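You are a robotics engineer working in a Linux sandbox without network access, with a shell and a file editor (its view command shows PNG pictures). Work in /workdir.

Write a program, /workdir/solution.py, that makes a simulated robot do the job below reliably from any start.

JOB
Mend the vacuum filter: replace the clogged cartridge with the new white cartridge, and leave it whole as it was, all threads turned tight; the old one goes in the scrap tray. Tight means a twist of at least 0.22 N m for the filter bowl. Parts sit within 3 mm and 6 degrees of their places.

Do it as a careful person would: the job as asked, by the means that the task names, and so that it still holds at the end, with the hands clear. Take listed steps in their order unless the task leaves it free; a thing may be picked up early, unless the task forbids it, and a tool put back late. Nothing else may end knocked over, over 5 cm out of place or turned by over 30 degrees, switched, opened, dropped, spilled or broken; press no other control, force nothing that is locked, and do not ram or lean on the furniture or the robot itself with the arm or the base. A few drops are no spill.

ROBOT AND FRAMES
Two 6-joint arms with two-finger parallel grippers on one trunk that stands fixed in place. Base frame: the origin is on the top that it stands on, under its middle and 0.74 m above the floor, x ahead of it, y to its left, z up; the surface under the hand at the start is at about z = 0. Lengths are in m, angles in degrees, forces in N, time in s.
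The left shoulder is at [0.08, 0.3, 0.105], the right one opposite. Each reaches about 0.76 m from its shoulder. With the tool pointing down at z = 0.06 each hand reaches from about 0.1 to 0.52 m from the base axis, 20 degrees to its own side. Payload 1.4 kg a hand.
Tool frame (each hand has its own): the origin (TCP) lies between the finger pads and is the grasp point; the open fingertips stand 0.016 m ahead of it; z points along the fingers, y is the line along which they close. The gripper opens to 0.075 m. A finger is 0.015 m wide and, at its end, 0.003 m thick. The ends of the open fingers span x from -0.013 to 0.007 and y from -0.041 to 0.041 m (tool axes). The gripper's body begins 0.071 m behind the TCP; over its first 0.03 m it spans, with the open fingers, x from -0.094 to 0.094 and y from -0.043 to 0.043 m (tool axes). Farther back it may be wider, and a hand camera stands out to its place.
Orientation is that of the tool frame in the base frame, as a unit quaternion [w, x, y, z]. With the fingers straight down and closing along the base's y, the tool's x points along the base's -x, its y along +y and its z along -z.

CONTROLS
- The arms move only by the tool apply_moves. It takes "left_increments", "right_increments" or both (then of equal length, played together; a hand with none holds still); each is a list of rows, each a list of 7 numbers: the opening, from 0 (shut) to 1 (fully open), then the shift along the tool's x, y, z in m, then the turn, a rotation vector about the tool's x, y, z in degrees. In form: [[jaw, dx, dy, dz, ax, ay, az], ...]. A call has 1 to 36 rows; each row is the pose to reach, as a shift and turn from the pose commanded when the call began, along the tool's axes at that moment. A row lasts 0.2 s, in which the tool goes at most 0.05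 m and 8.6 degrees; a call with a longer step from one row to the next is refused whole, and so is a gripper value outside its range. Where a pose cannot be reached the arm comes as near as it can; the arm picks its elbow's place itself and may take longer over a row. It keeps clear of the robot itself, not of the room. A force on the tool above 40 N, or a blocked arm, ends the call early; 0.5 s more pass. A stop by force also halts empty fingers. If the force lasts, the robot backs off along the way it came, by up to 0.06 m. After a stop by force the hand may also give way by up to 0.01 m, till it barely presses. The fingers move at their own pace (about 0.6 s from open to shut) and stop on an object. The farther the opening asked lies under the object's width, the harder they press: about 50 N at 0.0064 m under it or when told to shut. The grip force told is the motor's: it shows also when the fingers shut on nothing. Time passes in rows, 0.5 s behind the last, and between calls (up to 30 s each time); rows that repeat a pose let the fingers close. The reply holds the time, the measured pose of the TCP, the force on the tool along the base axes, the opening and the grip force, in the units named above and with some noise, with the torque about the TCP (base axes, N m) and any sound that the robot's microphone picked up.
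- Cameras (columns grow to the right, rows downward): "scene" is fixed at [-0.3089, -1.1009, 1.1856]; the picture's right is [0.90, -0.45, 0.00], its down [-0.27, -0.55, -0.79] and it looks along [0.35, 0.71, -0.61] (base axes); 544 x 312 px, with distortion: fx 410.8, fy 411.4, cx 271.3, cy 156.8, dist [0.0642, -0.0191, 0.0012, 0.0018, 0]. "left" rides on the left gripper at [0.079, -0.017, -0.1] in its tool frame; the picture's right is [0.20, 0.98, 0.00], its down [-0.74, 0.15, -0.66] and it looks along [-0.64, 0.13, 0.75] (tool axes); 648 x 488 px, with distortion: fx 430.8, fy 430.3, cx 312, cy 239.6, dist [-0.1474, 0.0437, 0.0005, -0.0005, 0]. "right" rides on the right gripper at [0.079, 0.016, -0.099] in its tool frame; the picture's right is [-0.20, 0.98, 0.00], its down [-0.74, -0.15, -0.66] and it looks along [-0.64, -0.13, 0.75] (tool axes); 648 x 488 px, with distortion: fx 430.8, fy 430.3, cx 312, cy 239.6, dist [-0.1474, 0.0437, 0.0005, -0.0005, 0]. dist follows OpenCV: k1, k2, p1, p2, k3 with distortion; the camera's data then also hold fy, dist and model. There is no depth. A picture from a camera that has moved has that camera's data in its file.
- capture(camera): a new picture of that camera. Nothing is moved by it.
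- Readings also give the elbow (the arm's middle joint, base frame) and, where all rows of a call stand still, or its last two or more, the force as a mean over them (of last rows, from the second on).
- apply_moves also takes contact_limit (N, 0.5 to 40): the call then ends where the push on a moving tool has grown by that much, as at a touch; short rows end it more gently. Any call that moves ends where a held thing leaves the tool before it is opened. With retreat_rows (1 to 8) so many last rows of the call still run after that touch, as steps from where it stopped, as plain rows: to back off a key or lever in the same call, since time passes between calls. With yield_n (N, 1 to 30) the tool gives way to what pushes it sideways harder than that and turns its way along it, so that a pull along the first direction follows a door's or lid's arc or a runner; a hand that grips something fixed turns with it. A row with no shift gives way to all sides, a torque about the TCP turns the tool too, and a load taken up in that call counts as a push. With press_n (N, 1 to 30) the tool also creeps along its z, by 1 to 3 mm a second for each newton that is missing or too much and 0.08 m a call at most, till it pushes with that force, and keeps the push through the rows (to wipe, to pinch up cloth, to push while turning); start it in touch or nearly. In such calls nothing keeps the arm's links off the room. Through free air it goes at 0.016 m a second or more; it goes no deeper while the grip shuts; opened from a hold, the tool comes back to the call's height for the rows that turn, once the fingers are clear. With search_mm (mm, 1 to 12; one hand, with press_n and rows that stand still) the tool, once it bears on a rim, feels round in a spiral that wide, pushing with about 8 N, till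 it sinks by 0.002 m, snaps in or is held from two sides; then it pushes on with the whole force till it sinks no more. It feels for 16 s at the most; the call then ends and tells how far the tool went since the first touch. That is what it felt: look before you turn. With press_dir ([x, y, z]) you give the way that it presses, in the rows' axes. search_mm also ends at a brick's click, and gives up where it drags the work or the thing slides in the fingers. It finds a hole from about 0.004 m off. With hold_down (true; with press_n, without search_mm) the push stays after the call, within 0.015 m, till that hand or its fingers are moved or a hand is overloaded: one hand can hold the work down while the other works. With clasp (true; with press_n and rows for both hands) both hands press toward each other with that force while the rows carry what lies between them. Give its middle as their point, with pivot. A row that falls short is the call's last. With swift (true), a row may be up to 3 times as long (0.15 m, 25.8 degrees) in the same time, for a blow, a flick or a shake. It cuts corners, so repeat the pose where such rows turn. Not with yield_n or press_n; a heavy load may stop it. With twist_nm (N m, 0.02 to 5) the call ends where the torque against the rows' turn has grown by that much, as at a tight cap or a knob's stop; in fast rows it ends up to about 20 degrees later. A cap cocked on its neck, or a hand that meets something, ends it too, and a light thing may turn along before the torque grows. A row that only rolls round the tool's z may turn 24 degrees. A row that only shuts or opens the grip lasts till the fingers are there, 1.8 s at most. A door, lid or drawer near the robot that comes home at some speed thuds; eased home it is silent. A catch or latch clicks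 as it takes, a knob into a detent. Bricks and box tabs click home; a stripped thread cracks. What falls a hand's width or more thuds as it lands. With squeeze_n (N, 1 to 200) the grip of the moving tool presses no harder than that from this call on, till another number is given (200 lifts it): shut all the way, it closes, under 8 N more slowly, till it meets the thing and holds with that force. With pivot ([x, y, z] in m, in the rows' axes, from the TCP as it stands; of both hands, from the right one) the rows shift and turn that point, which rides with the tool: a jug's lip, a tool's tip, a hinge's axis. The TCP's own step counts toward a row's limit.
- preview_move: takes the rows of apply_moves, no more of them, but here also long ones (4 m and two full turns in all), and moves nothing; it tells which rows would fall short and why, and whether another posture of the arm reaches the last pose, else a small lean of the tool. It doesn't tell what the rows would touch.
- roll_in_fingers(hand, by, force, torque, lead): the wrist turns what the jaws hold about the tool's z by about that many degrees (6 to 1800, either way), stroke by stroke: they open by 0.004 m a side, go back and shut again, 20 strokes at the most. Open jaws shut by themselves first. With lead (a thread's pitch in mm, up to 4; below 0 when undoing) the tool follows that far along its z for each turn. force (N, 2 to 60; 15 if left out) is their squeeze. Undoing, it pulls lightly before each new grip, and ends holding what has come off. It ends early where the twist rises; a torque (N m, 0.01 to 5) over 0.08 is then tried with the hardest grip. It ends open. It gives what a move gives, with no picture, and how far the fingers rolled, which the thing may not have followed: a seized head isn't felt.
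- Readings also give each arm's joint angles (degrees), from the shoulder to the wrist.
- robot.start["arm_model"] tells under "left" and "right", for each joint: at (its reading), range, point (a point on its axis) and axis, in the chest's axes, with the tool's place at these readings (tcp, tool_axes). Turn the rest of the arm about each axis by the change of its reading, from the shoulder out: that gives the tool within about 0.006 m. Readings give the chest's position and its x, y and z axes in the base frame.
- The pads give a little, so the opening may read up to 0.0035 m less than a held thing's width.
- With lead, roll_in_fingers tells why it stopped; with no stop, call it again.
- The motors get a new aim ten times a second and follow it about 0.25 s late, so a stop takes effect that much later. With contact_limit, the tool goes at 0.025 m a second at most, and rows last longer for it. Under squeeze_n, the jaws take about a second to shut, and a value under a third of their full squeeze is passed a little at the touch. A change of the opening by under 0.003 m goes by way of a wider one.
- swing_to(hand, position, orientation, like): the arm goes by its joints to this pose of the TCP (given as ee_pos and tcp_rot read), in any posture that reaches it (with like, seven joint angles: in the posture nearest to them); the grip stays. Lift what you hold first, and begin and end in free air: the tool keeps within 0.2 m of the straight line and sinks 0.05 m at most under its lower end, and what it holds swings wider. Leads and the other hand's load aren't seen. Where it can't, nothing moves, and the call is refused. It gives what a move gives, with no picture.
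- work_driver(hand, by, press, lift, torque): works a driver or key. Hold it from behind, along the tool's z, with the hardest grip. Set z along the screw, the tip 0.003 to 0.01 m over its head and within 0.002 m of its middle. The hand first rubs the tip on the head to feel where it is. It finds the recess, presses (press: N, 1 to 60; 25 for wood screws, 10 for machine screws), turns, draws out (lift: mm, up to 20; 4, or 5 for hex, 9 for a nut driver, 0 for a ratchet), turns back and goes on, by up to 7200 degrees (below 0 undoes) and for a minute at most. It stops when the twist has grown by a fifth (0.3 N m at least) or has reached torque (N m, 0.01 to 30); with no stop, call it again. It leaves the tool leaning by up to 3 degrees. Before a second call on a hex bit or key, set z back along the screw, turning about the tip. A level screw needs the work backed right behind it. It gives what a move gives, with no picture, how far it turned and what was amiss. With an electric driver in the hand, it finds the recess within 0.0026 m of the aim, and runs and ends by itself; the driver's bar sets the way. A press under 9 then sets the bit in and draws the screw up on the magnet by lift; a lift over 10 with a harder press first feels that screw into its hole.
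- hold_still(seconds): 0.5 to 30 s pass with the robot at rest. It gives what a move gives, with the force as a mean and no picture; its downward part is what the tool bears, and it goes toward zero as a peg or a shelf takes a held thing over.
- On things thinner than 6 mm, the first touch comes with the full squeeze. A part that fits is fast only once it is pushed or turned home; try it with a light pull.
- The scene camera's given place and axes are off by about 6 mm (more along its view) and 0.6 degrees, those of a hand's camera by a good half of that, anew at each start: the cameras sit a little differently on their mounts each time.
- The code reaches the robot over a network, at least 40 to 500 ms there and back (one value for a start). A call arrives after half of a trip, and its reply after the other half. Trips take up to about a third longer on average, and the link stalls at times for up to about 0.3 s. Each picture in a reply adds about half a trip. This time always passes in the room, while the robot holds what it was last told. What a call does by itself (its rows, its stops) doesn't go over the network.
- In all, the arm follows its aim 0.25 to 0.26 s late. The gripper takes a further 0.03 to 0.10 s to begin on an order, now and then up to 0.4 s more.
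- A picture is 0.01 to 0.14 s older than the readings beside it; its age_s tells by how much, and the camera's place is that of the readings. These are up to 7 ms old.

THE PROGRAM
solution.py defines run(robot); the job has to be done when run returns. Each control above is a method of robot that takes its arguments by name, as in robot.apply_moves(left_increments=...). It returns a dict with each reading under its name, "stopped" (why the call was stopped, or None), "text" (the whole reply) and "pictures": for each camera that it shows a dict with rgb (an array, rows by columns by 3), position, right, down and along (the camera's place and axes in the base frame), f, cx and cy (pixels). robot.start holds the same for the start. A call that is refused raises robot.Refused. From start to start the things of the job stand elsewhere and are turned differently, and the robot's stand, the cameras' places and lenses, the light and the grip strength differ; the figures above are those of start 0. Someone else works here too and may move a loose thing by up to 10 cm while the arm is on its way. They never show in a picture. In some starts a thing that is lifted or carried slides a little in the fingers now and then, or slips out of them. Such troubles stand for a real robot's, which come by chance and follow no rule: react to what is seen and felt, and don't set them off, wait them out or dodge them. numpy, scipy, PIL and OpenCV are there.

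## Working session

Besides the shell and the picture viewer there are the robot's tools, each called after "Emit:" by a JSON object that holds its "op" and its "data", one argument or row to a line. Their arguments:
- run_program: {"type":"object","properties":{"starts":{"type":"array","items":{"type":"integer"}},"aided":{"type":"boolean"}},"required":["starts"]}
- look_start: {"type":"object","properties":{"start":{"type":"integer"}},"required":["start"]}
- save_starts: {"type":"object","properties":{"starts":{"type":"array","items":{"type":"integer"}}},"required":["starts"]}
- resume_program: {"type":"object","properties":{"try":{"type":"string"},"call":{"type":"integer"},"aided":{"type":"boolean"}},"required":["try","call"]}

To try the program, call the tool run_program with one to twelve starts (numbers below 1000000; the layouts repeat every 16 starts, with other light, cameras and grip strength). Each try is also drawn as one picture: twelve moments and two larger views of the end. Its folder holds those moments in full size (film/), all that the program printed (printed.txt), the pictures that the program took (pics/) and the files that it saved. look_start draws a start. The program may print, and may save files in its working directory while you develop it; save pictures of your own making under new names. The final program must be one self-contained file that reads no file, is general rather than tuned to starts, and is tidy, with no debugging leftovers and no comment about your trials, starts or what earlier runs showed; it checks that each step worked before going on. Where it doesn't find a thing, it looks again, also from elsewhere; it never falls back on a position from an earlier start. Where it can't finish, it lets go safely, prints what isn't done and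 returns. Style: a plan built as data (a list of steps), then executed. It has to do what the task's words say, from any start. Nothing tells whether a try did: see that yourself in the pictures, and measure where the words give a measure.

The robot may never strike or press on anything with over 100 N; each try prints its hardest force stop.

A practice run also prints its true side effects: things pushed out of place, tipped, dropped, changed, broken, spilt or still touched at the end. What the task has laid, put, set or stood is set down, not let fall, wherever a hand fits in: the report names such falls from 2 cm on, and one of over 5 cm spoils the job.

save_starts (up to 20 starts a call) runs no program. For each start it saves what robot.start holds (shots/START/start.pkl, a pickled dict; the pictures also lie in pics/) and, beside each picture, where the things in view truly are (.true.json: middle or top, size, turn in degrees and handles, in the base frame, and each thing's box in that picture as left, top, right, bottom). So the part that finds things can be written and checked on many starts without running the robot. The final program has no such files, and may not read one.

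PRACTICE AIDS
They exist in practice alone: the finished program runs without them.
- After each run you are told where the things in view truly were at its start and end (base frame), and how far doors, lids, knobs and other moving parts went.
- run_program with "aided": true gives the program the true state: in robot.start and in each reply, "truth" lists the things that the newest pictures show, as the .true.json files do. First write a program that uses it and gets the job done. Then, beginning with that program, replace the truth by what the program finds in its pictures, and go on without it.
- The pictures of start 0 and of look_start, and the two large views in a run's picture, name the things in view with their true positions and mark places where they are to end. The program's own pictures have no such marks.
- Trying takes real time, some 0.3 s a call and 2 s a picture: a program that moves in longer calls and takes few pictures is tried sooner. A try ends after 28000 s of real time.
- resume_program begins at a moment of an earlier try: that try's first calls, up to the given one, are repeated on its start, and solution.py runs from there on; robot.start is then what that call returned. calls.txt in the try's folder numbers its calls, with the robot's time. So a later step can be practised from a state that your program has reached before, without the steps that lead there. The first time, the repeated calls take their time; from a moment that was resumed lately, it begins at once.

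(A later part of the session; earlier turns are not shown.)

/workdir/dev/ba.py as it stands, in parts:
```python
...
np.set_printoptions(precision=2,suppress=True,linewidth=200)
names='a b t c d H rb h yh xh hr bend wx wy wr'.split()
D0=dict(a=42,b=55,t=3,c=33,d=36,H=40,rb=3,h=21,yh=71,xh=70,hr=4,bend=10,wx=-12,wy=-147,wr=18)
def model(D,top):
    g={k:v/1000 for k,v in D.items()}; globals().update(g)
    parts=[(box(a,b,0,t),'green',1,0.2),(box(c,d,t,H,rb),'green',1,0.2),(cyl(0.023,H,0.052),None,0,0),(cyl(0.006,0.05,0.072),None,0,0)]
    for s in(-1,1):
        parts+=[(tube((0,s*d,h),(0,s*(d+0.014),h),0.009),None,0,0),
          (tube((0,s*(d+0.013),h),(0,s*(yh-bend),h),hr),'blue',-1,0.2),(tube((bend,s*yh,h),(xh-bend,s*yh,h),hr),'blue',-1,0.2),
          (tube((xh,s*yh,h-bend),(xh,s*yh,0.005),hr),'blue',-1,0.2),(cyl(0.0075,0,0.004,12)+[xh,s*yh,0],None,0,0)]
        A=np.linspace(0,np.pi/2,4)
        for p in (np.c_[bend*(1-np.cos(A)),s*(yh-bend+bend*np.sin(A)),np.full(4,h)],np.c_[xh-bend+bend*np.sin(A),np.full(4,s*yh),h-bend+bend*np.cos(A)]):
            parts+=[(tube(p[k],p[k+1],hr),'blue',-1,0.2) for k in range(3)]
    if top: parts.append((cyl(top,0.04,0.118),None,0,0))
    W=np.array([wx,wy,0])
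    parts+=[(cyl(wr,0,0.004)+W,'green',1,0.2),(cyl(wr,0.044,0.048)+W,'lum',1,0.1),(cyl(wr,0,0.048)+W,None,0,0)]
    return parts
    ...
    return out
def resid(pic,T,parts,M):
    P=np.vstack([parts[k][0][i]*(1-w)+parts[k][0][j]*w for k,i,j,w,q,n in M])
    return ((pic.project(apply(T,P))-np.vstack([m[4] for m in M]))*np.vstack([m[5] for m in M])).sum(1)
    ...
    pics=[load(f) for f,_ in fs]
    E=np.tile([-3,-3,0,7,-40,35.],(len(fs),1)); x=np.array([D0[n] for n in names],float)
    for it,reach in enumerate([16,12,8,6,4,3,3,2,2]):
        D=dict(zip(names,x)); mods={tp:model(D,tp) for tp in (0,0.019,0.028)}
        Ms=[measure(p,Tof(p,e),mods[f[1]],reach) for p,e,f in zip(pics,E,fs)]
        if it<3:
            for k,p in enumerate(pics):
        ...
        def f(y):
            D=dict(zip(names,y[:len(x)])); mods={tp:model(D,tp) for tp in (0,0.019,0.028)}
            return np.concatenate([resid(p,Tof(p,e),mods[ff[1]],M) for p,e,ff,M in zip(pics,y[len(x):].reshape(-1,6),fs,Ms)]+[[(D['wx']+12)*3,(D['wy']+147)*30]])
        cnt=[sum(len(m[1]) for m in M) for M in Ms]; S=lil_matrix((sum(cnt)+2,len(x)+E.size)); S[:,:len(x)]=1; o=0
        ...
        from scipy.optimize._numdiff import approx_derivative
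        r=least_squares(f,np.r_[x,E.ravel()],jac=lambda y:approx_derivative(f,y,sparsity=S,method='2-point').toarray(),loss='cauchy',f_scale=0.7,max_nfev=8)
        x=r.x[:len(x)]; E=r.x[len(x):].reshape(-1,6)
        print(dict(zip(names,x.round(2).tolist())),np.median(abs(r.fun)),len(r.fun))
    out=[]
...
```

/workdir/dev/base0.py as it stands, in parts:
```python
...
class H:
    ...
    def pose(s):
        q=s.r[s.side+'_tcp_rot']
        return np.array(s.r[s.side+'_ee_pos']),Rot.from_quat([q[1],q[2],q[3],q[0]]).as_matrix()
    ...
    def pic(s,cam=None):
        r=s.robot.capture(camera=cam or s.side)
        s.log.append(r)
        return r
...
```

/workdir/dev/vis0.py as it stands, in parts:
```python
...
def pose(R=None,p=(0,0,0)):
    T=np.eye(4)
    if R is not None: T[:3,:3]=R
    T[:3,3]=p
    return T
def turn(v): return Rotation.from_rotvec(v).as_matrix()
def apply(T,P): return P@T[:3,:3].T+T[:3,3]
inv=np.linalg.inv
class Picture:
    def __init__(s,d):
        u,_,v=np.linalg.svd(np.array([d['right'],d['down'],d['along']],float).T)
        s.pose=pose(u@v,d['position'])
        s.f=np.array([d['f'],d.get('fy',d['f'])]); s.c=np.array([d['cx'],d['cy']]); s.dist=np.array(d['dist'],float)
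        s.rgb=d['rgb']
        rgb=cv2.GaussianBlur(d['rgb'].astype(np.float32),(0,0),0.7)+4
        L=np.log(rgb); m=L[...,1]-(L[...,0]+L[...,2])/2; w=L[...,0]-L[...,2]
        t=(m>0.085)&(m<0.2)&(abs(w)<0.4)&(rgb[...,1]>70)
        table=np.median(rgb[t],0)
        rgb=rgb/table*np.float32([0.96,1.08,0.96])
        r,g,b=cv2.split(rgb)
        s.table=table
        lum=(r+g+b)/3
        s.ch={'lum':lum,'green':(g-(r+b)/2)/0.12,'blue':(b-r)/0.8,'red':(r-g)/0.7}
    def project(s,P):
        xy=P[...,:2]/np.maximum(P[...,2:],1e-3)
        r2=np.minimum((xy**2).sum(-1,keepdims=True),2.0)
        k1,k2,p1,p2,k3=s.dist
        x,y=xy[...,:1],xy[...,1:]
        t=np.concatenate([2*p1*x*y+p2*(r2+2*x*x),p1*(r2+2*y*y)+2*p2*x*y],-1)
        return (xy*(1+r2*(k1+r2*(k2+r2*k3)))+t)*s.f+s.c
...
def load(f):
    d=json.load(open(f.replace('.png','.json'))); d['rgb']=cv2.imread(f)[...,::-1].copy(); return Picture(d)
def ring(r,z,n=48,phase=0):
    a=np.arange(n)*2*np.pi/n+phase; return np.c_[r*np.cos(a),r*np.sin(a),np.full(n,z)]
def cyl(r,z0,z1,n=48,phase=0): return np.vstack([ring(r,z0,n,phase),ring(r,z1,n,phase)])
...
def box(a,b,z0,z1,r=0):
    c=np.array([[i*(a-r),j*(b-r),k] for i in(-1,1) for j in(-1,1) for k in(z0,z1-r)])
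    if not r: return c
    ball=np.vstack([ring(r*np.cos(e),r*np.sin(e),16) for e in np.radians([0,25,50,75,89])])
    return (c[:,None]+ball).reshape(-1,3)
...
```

View /workdir/pics/z1.png

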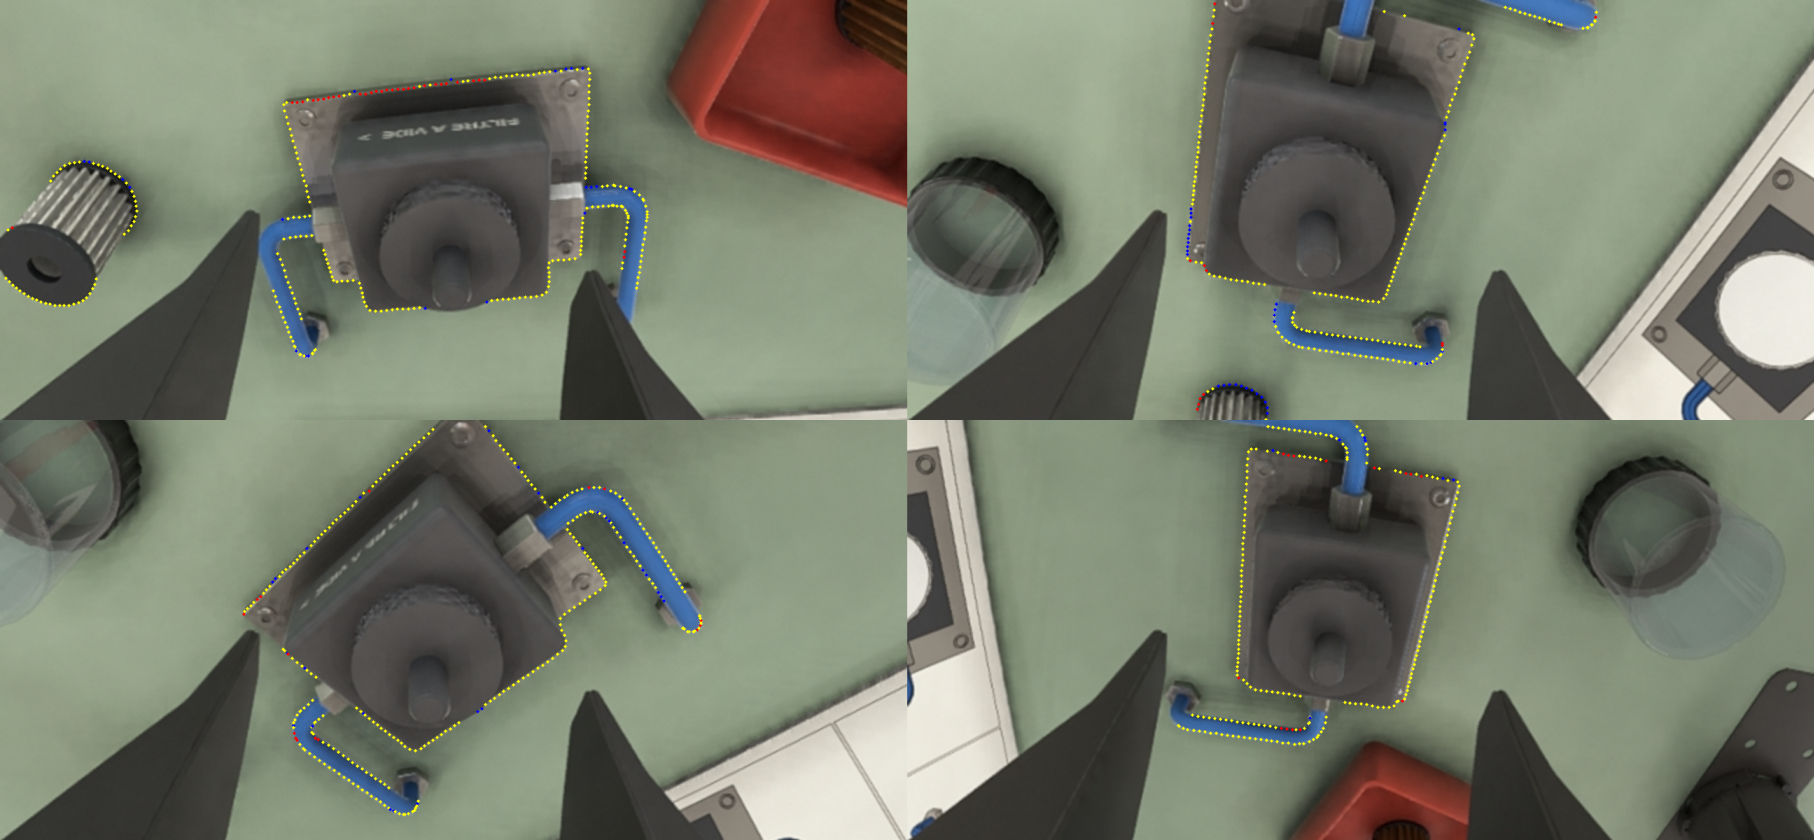

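```bash
cd /workdir; python3 - <<'E'
import re
s=open('dev/ba.py').read()
s=s.replace("names='a b t c d H rb h yh xh hr bend wx wy wr'.split()","names='a b t c d H rb h yh xh hr bend wx wy wr yh2 xh2 px py tx ty ta tw tb tr ox oy th'.split()")
s=s.replace("wx=-12,wy=-147,wr=18)","wx=-13,wy=-147,wr=18,yh2=73,xh2=72,px=0,py=0,tx=-60,ty=152,ta=-111*17.453,tw=55,tb=54,tr=8,ox=0,oy=0,th=35)").replace("yh=71,xh=70,hr=4","yh=73,xh=72,hr=3.7").replace("a=42,b=55,t=3,c=33,d=36,H=40,rb=3,h=21","a=42.5,b=56,t=2,c=34,d=36.7,H=39,rb=4,h=20")
s=s.replace("    for s in(-1,1):\n","    parts[0]=(parts[0][0]+[px,py,0],)+parts[0][1:]\n    for s,yh,xh in((-1,g['yh'],g['xh']),(1,yh2,xh2)):\n")
s=s.replace("    if top: parts.append((cyl(top,0.04,0.118),None,0,0))\n","""    if top==0.028: parts.append((cyl(top,0.04,0.118),None,0,0))
    if top==0.019: parts+=[(cyl(wr,0.096,0.1)+[ox,oy,0],'lum',1,0.1),(cyl(wr,0.052,0.1)+[ox,oy,0],None,0,0)]
    V=np.vstack([ring(tr,z,24)+[i*(w_-tr),j*(w_-tr),0] for z,w_ in((0,tb),(th,tw)) for i in(-1,1) for j in(-1,1)])
    parts.append((V@turn([0,0,ta]).T+[tx,ty,0],'red',-1,0.15))
""")
s=s.replace("[[(D['wx']+12)*3,(D['wy']+147)*30]])","[[0,0]])")
s=s.replace("(cyl(wr,0,0.004)+W,'green',1,0.2)","(cyl(wr,0,0.004)+W,'lum',1,0.1)")
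s=s.replace("[-3,-3,0,7,-40,35.]","[-5,-3,-2,10,-48,35.]").replace("if it<3:","if it<2:").replace("[16,12,8,6,4,3,3,2,2]","[16,12,8,8,6,4,3,3,2,2]")
s=s.replace("        print(dict(zip(names,x.round(2).tolist())),np.median(abs(r.fun)),len(r.fun))","    print(dict(zip(names,x.round(2).tolist())),np.median(abs(r.fun)),len(r.fun))")
open('dev/ba.py','w').write(s)
E
time python3 dev/ba.py
```

```text
{'a': 43.28, 'b': 56.86, 't': 1.55, 'c': 34.59, 'd': 37.33, 'H': 38.18, 'rb': 4.71, 'h': 19.91, 'yh': 74.63, 'xh': 73.3, 'hr': 3.76, 'bend': 10.59, 'wx': -13.82, 'wy': -150.28, 'wr': 18.52, 'yh2': 74.6, 'xh2': 73.27, 'px': 0.36, 'py': -0.01, 'tx': -62.2, 'ty': 157.84, 'ta': -1939.05, 'tw': 56.94, 'tb': 56.94, 'tr': 8.88, 'ox': 0.15, 'oy': 0.15, 'th': 32.0} 0.14715692587306742 6450
165_left.png [172. 181. 250.] [-7.36 -3.3  -0.33] [ 0.7  -3.06  2.09] yaw 12
168_left.png [200. 210. 219.] [-6.55 -2.81 -0.28] [ 0.52 -3.01  2.03] yaw -8
171_left.png [221. 211. 193.] [-5.67 -2.91 -1.04] [ 0.51 -2.86  1.77] yaw -8
175_left.png [230. 156. 195.] [-5.41 -2.28 -1.2 ] [ 0.9  -2.76  1.68] yaw 32
178_left.png [309.  99. 210.] [-4.03 -2.04  1.62] [ 1.02 -2.62  2.02] yaw 82
182_left.png [303. 298. 209.] [-5.07  0.77  2.77] [-0.59 -2.95  1.71] yaw -78
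185_left.png [241. 274. 210.] [-7.73 -1.78 -0.79] [ 0.01 -3.53  1.71] yaw -43
188_left.png [191. 182. 194.] [-7.31 -1.76 -2.01] [ 0.6  -3.1   1.79] yaw 12
191_left.png [252. 182. 250.] [-5.74 -3.73  0.27] [ 0.93 -3.11  1.75] yaw 11
195_left.png [328.  79. 250.] [-4.67 -3.74  4.26] [ 0.91 -2.56  2.02] yaw 96
198_left.png [349.  92. 249.] [-5.77 -4.3   6.19] [ 0.78 -2.47  1.71] yaw 110
130_left.png [191. 182. 250.] [-7.16 -2.66 -0.07] [ 0.77 -3.04  2.03] yaw 12
134_left.png [242. 213. 230.] [-6.   -3.41  0.11] [ 0.64 -3.1   1.66] yaw -9
137_left.png [241. 214. 184.] [-6.12 -2.87 -1.97] [ 0.57 -3.16  1.72] yaw -9
004_left.png [211. 183. 264.] [-7.18 -4.57 -0.01] [ 0.92 -3.17  1.82] yaw 12
008_left.png [241. 183. 250.] [-5.91 -4.3  -0.16] [ 1.01 -3.12  1.74] yaw 12
012_left.png [267. 260. 249.] [-7.72 -1.73  1.51] [-0.15 -3.49  1.99] yaw -49
016_left.png [295. 122. 251.] [-3.3  -3.26  1.33] [ 1.37 -2.31  1.85] yaw 72
019_left.png [160. 183. 250.] [-7.61 -3.77 -0.32] [ 0.69 -3.    2.17] yaw 11
023_left.png [160. 183. 218.] [-7.62 -2.91 -0.82] [ 0.59 -2.93  1.95] yaw 11
real	0m27.357s
user	0m35.225s
sys	0m0.298s
```

```bash
cd /workdir; python3 - <<'E'
s=open('dev/ba.py').read()
s=s.replace("ox oy th'","ox oy th t0 tz wz wr2'").replace("th=35)","th=35,t0=2,tz=2,wz=0.5,wr2=18)").replace("t=2,c=34,d=36.7,H=39","t=3,c=33.3,d=36,H=40").replace("a=42.5,b=56","a=42,b=55").replace("h=20,yh=73,xh=72","h=22,yh=72,xh=71").replace("yh2=73,xh2=72","yh2=72,xh2=71")
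s=s.replace("box(a,b,0,t)","box(a,b,t0,t)").replace("((0,tb),(th,tw))","((tz,tb),(th,tw))").replace("(cyl(wr,0,0.004)+W,'lum',1,0.1)","(cyl(wr2,wz,0.004)+W,'lum',1,0.1)")
s=s.replace("[[0,0]])","[[(D['tw']-55)*3,(D['ty']-152)*2]])").replace("max_nfev=8","max_nfev=15,x_scale='jac'").replace("[-5,-3,-2,10,-48,35.]","[-3,-3,-4,10,-50,33.]")
open('dev/ba.py','w').write(s)
E
time python3 dev/ba.py
```

```text
{'a': 41.76, 'b': 54.72, 't': 4.8, 'c': 33.11, 'd': 35.85, 'H': 40.51, 'rb': 4.56, 'h': 22.74, 'yh': 71.64, 'xh': 70.31, 'hr': 3.62, 'bend': 10.2, 'wx': -12.18, 'wy': -145.7, 'wr': 17.71, 'yh2': 71.74, 'xh2': 70.48, 'px': 0.24, 'py': 0.05, 'tx': -59.69, 'ty': 151.9, 'ta': -1939.23, 'tw': 54.74, 'tb': 54.57, 'tr': 8.16, 'ox': -0.06, 'oy': -0.08, 'th': 34.33, 't0': 4.6, 'tz': 3.07, 'wz': 1.11, 'wr2': 17.92} 0.12691586340087369 6428
165_left.png [172. 181. 250.] [-1.76 -2.49 -6.64] [ 0.74 -3.15  2.04] yaw 12
168_left.png [200. 210. 219.] [-1.94 -3.79 -5.44] [ 0.7  -3.11  2.07] yaw -8
171_left.png [221. 211. 193.] [-1.96 -4.16 -5.23] [ 0.77 -3.    1.84] yaw -8
175_left.png [230. 156. 195.] [-1.6  -0.72 -5.27] [ 0.97 -2.75  1.72] yaw 32
178_left.png [309.  99. 210.] [-3.71  2.27 -2.59] [ 0.93 -2.61  1.95] yaw 82
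182_left.png [303. 298. 209.] [-5.59 -4.98 -0.7 ] [-0.05 -3.17  1.98] yaw -78
185_left.png [241. 274. 210.] [-4.15 -4.98 -4.9 ] [ 0.12 -3.42  1.75] yaw -43
188_left.png [191. 182. 194.] [-1.63 -1.51 -6.13] [ 0.73 -3.07  1.87] yaw 12
191_left.png [252. 182. 250.] [-2.57 -3.2  -5.89] [ 1.01 -3.05  1.76] yaw 11
195_left.png [328.  79. 250.] [-4.38  1.54 -1.58] [ 0.81 -2.44  2.  ] yaw 96
198_left.png [349.  92. 249.] [-6.17  0.42  0.21] [ 0.69 -2.34  1.69] yaw 110
130_left.png [191. 182. 250.] [-1.91 -2.23 -6.23] [ 0.85 -3.06  2.04] yaw 12
134_left.png [242. 213. 230.] [-2.74 -4.55 -5.46] [ 0.81 -3.13  1.75] yaw -9
137_left.png [241. 214. 184.] [-2.35 -4.09 -5.3 ] [ 0.8  -3.01  1.8 ] yaw -9
004_left.png [211. 183. 264.] [-2.5  -3.56 -6.44] [ 0.9  -3.12  1.8 ] yaw 12
008_left.png [241. 183. 250.] [-2.09 -3.6  -6.11] [ 1.06 -3.    1.75] yaw 12
012_left.png [267. 260. 249.] [-4.88 -5.86 -3.79] [ 0.3  -3.31  2.08] yaw -49
016_left.png [295. 122. 251.] [-2.95  0.28 -3.98] [ 1.21 -2.39  1.72] yaw 72
019_left.png [160. 183. 250.] [-1.66 -2.99 -6.72] [ 0.74 -3.12  2.11] yaw 11
023_left.png [160. 183. 218.] [-1.88 -2.14 -6.27] [ 0.65 -3.11  1.86] yaw 11
real	0m28.338s
user	0m36.262s
sys	0m0.208s
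```

```bash
cd /workdir; python3 - <<'E'
import pickle,numpy as np
from scipy.spatial.transform import Rotation as Rot
np.set_printoptions(precision=4,suppress=True,linewidth=200)
for s in [0,1,2,3,9]:
    d=pickle.load(open(f'shots/{s}/start.pkl','rb'))
    for k in ('left','right'):
        p=d['pictures'][k]; q=d[k+'_tcp_rot']; R=Rot.from_quat([*q[1:],q[0]]).as_matrix()
        print(s,k,p['f'],p['fy'],p['cx'],p['cy'],p['dist'],R.T@(p['position']-d[k+'_ee_pos']),R.T@p['along'],R.T@p['right'])
s=open('dev/ba.py').read()
s=s.replace("wz wr2'","wz wr2 df dcx dcy dk1'").replace("wr2=18)","wr2=18,df=0,dcx=0,dcy=0,dk1=0)")
s=s.replace("def resid(pic,T,parts,M):\n","def lens(pic):\n    pic.f=np.array([430.8,430.3])*(1+df); pic.c=np.array([312,239.6])+[dcx*1000,dcy*1000]; pic.dist[0]=-0.1474+dk1\ndef resid(pic,T,parts,M):\n    lens(pic)\n")
open('dev/ba2.py','w').write(s)
E
python3 dev/ba2.py | head -5
```

```text
0 left 430.8 430.3 312.0 239.6 [-0.1474  0.0437  0.0005 -0.0005  0.    ] [ 0.0781 -0.0168 -0.1001] [-0.6424  0.1357  0.7543] [ 0.2057  0.9786 -0.001 ]
0 right 430.8 430.3 312.0 239.6 [-0.1474  0.0437  0.0005 -0.0005  0.    ] [ 0.0788  0.0162 -0.0999] [-0.6428 -0.1333  0.7544] [-0.2019  0.9794  0.001 ]
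1 left 430.8 430.3 312.0 239.6 [-0.1474  0.0437  0.0005 -0.0005  0.    ] [ 0.0789 -0.0155 -0.0997] [-0.6444  0.1332  0.753 ] [ 0.2019  0.9794 -0.0005]
1 right 430.8 430.3 312.0 239.6 [-0.1474  0.0437  0.0005 -0.0005  0.    ] [ 0.0789  0.0168 -0.0995] [-0.6433 -0.133   0.7539] [-0.2038  0.9789 -0.0011]
2 left 430.8 430.3 312.0 239.6 [-0.1474  0.0437  0.0005 -0.0005  0.    ] [ 0.0782 -0.0165 -0.0997] [-0.6429  0.1342  0.7541] [ 0.2028  0.9792 -0.0012]
2 right 430.8 430.3 312.0 239.6 [-0.1474  0.0437  0.0005 -0.0005  0.    ] [ 0.0789  0.0162 -0.0997] [-0.6435 -0.1333  0.7537] [-0.2029  0.9792 -0.0001]
3 left 430.8 430.3 312.0 239.6 [-0.1474  0.0437  0.0005 -0.0005  0.    ] [ 0.0791 -0.0171 -0.0995] [-0.6439  0.1314  0.7537] [0.2013 0.9795 0.0012]
3 right 430.8 430.3 312.0 239.6 [-0.1474  0.0437  0.0005 -0.0005  0.    ] [ 0.0789  0.0161 -0.0999] [-0.6419 -0.1348  0.7549] [-0.2039  0.979   0.0014]
9 left 430.8 430.3 312.0 239.6 [-0.1474  0.0437  0.0005 -0.0005  0.    ] [ 0.0799 -0.0168 -0.0997] [-0.6434  0.1335  0.7539] [ 0.2024  0.9793 -0.0007]
9 right 430.8 430.3 312.0 239.6 [-0.1474  0.0437  0.0005 -0.0005  0.    ] [ 0.0791  0.0165 -0.0998] [-0.643  -0.1322  0.7543] [-0.2012  0.9796  0.0002]
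{'a': 41.89, 'b': 54.89, 't': 4.69, 'c': 33.22, 'd': 35.97, 'H': 40.43, 'rb': 4.53, 'h': 22.63, 'yh': 71.93, 'xh': 70.62, 'hr': 3.63, 'bend': 10.17, 'wx': -12.24, 'wy': -146.7, 'wr': 17.83, 'yh2': 71.87, 'xh2': 70.55, 'px': 0.2, 'py': 0.0, 'tx': -59.71, 'ty': 151.93, 'ta': -1940.44, 'tw': 54.77, 'tb': 54.57, 'tr': 8.34, 'ox': 0.03, 'oy': -0.1, 'th': 34.14, 't0': 4.46, 'tz': 3.15, 'wz': 0.87, 'wr2': 18.12, 'df': 3.63, 'dcx': -3.94, 'dcy': -0.88, 'dk1': -0.65} 0.12748250174397646 6446
165_left.png [172. 181. 250.] [-2.65 -2.76 -5.46] [ 0.32 -3.1   1.74] yaw 12
168_left.png [200. 210. 219.] [-3.08 -3.87 -4.46] [ 0.32 -2.99  1.79] yaw -8
171_left.png [221. 211. 193.] [-2.97 -4.12 -4.43] [ 0.37 -2.9   1.56] yaw -8
175_left.png [230. 156. 195.] [-1.85 -1.32 -4.43] [ 0.62 -2.78  1.47] yaw 32
```

```bash
cd /workdir; python3 - <<'E'
import cv2,numpy as np
P='runs/007_start3/pics/'
out=[]
for n in ['198','156']:
    g=cv2.imread(P+n+'_left.png')[120:]
    g=cv2.resize(g,None,fx=2,fy=2,interpolation=cv2.INTER_CUBIC)
    g=np.clip(255*(g/170.)**0.8,0,255).astype(np.uint8)
    for x in range(0,648,50): cv2.line(g,(2*x,0),(2*x,8),(0,255,255),1); cv2.putText(g,str(x),(2*x+2,20),0,0.4,(0,0,255),1)
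    for y in range(150,488,50): cv2.line(g,(0,2*(y-120)),(8,2*(y-120)),(0,255,255),1); cv2.putText(g,str(y),(10,2*(y-120)+4),0,0.4,(0,0,255),1)
    out.append(g)
cv2.imwrite('pics/z1.png',np.vstack(out))
E
```

```text
(no output)
```

View /workdir/pics/z1.png

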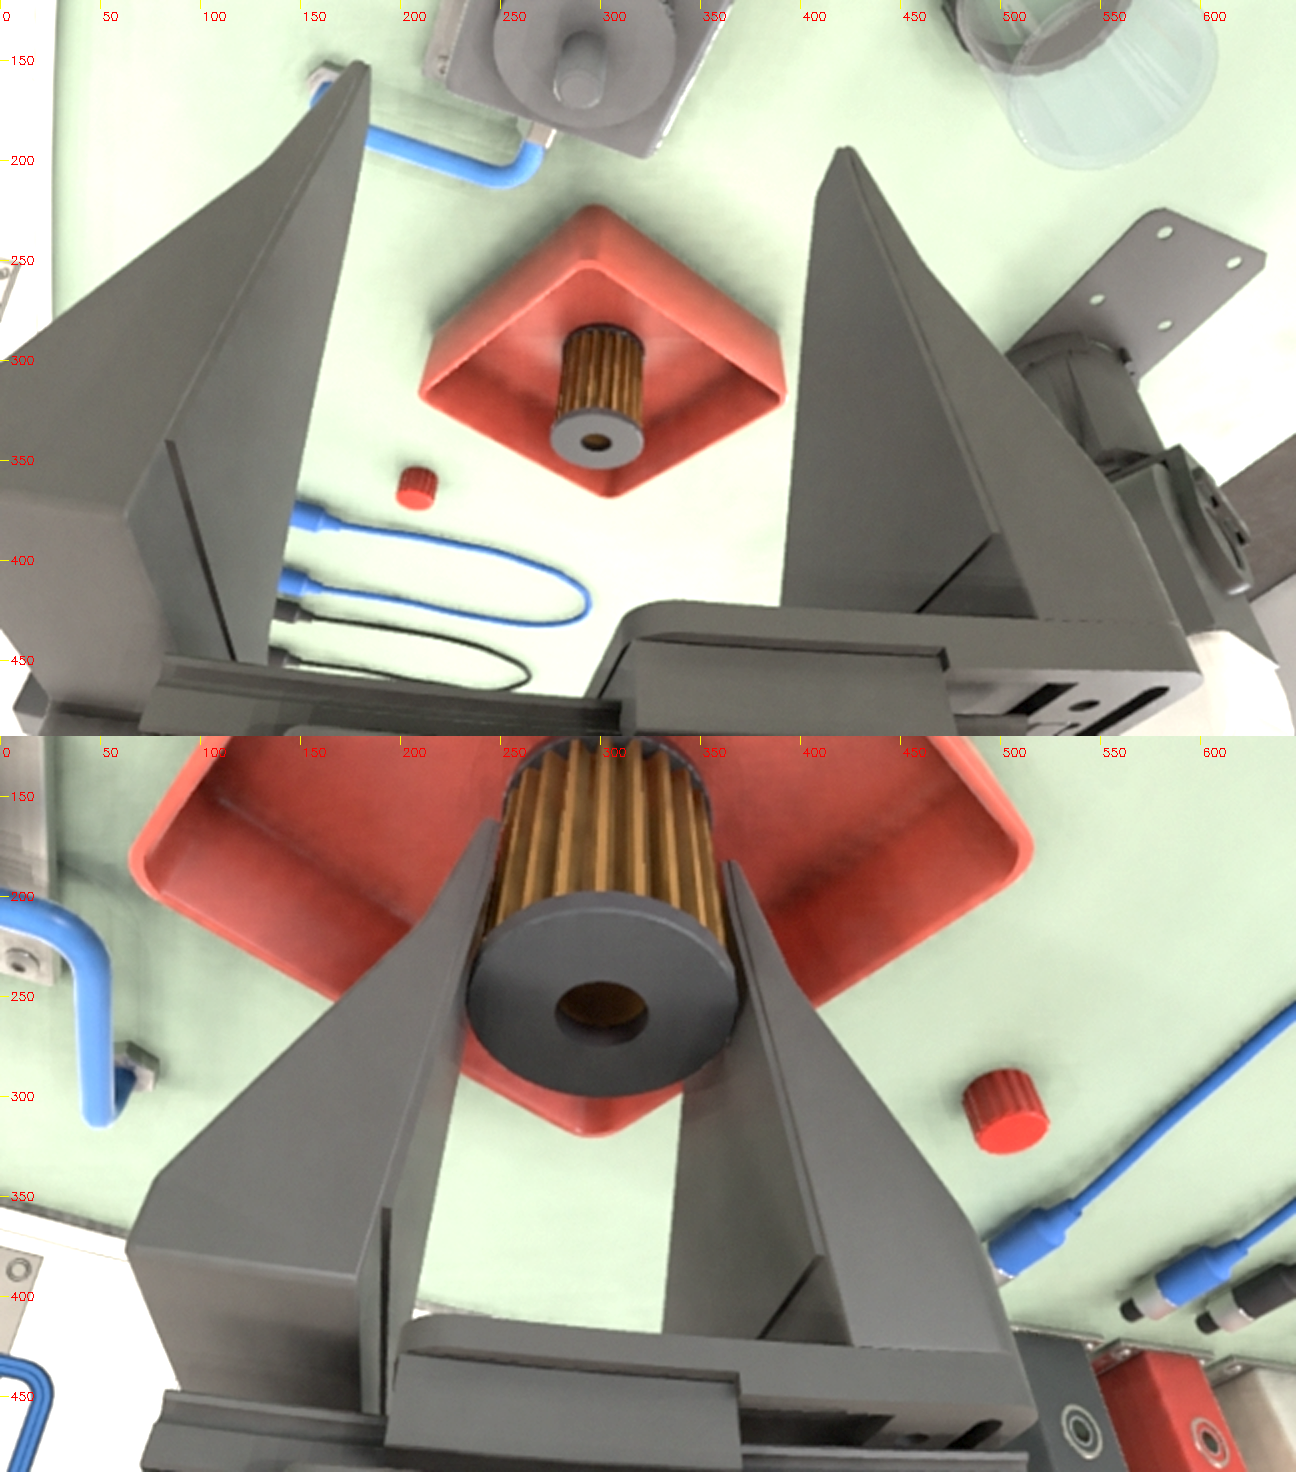

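```bash
cd /workdir; python3 - <<'E'
import sys; sys.path.insert(0,'dev')
from vis0 import *
from scipy.optimize import least_squares
np.set_printoptions(precision=1,suppress=True,linewidth=200)
pic=load('runs/007_start3/pics/198_left.png')
al=np.array([-0.6433,0.1333,0.7539]); rt=np.array([0.2029,0.9792,0]); dn=np.cross(al,rt)
M=pose(np.array([rt,dn,al]).T,[0.079,-0.0164,-0.0998]); T=inv(M)
pts={'Ltip_in':(-1,(368,66),(498,822)),'Ltip_out':(-1,(352,62),(484,820)),'Lknee':(-1,(265,163),(420,920)),'Lbase':(-1,(127,512),(357,1275)),'Lnotch':(-1,(170,440),(387,1207)),
'Rtip_in':(1,(838,148),(724,860)),'Rtip_out':(1,(852,148),(737,861)),'Rknee':(1,(922,262),(795,978)),'Rout':(1,(1120,495),(968,1215)),'Rnotch':(1,(997,533),(823,1255)),'bar':(1,(1202,680),(1037,1415)),'barL':(1,(650,605),(420,1318))}
for k,(s,a,b) in pts.items():
    a=np.array([a[0]/2,a[1]/2+120])-.25; b=np.array([b[0]/2,(b[1]-736)/2+120])-.25
    f=lambda P:np.r_[pic.project(apply(T,P+[0,s*0.0375,0]))-a,pic.project(apply(T,P+[0,s*0.0176,0]))-b]
    r=least_squares(f,[0,0,0.]); print(k,r.x*1000,r.fun)
for k,(s,y,a) in {'Lback1':(-1,0.0375,(366,125)),'Lback2':(-1,0.0375,(268,660)),'Rback1':(1,0.0375,(817,197)),'Rback2':(1,0.0375,(781,603))}.items():
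    a=np.array([a[0]/2,a[1]/2+120])-.25
    r=least_squares(lambda P:pic.project(apply(T,np.array([P[0],s*y,P[1]])))-a,[0,0.]); print(k,r.x*1000)
E
```

```text
Ltip_in [ 8.2 -3.9 14.2] [ 0.1 -0.4 -0.1  0.4]
Ltip_out [ 9.5 -5.9 12.4] [-0.   0.1  0.  -0.1]
Lknee [  8.4 -11.  -12.7] [ 0.1 -0.8 -0.1  0.8]
Lbase [  8.6  -7.8 -62.6] [ 0.2 -1.5 -0.2  1.6]
Lnotch [  9.4  -6.5 -55.6] [ 0.  -0.1 -0.   0.1]
Rtip_in [ 6.4 -2.5 17.4] [ 0.1 -0.7 -0.1  0.7]
Rtip_out [ 7.7 -0.8 16. ] [ 0.1 -0.4 -0.1  0.4]
Rknee [ 5.4  6.  -8.2] [-0.   0.2  0.  -0.2]
Rout [  9.7  18.2 -49.3] [ 0.1 -0.6 -0.1  0.6]
Rnotch [  8.    1.1 -54.5] [-0.   0.1  0.  -0.1]
bar [  6.2  21.7 -69.3] [-0.   0.6  0.  -0.6]
barL [  8.8 -37.1 -65.6] [-0.   0.2  0.  -0.2]
Lback1 [10.3 -4.1]
Lback2 [-29.3 -59.6]
Rback1 [-8.3 22.7]
Rback2 [-51.2 -34. ]
```

```bash
cd /workdir; python3 - <<'E'
import sys; sys.path.insert(0,'dev')
from vis0 import *
P='runs/007_start3/pics/'
a=[];b=[]
for n in ['109','114','118','125']:
    p=load(P+n+'_left.png')
    g=cv2.resize(p.rgb[:345,180:440,::-1],None,fx=1.85,fy=1.85,interpolation=cv2.INTER_CUBIC)
    a.append(np.clip(255*(g/210.)**0.85,0,255).astype(np.uint8))
    g=cv2.resize(p.ch['green'][:345,180:440],None,fx=1.85,fy=1.85,interpolation=cv2.INTER_CUBIC)
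    b.append(cv2.cvtColor(np.clip(g*220+20,0,255).astype(np.uint8),cv2.COLOR_GRAY2BGR))
cv2.imwrite('pics/z1.png',np.vstack([np.hstack(a),np.hstack(b)]))
E
```

```text
(no output)
```

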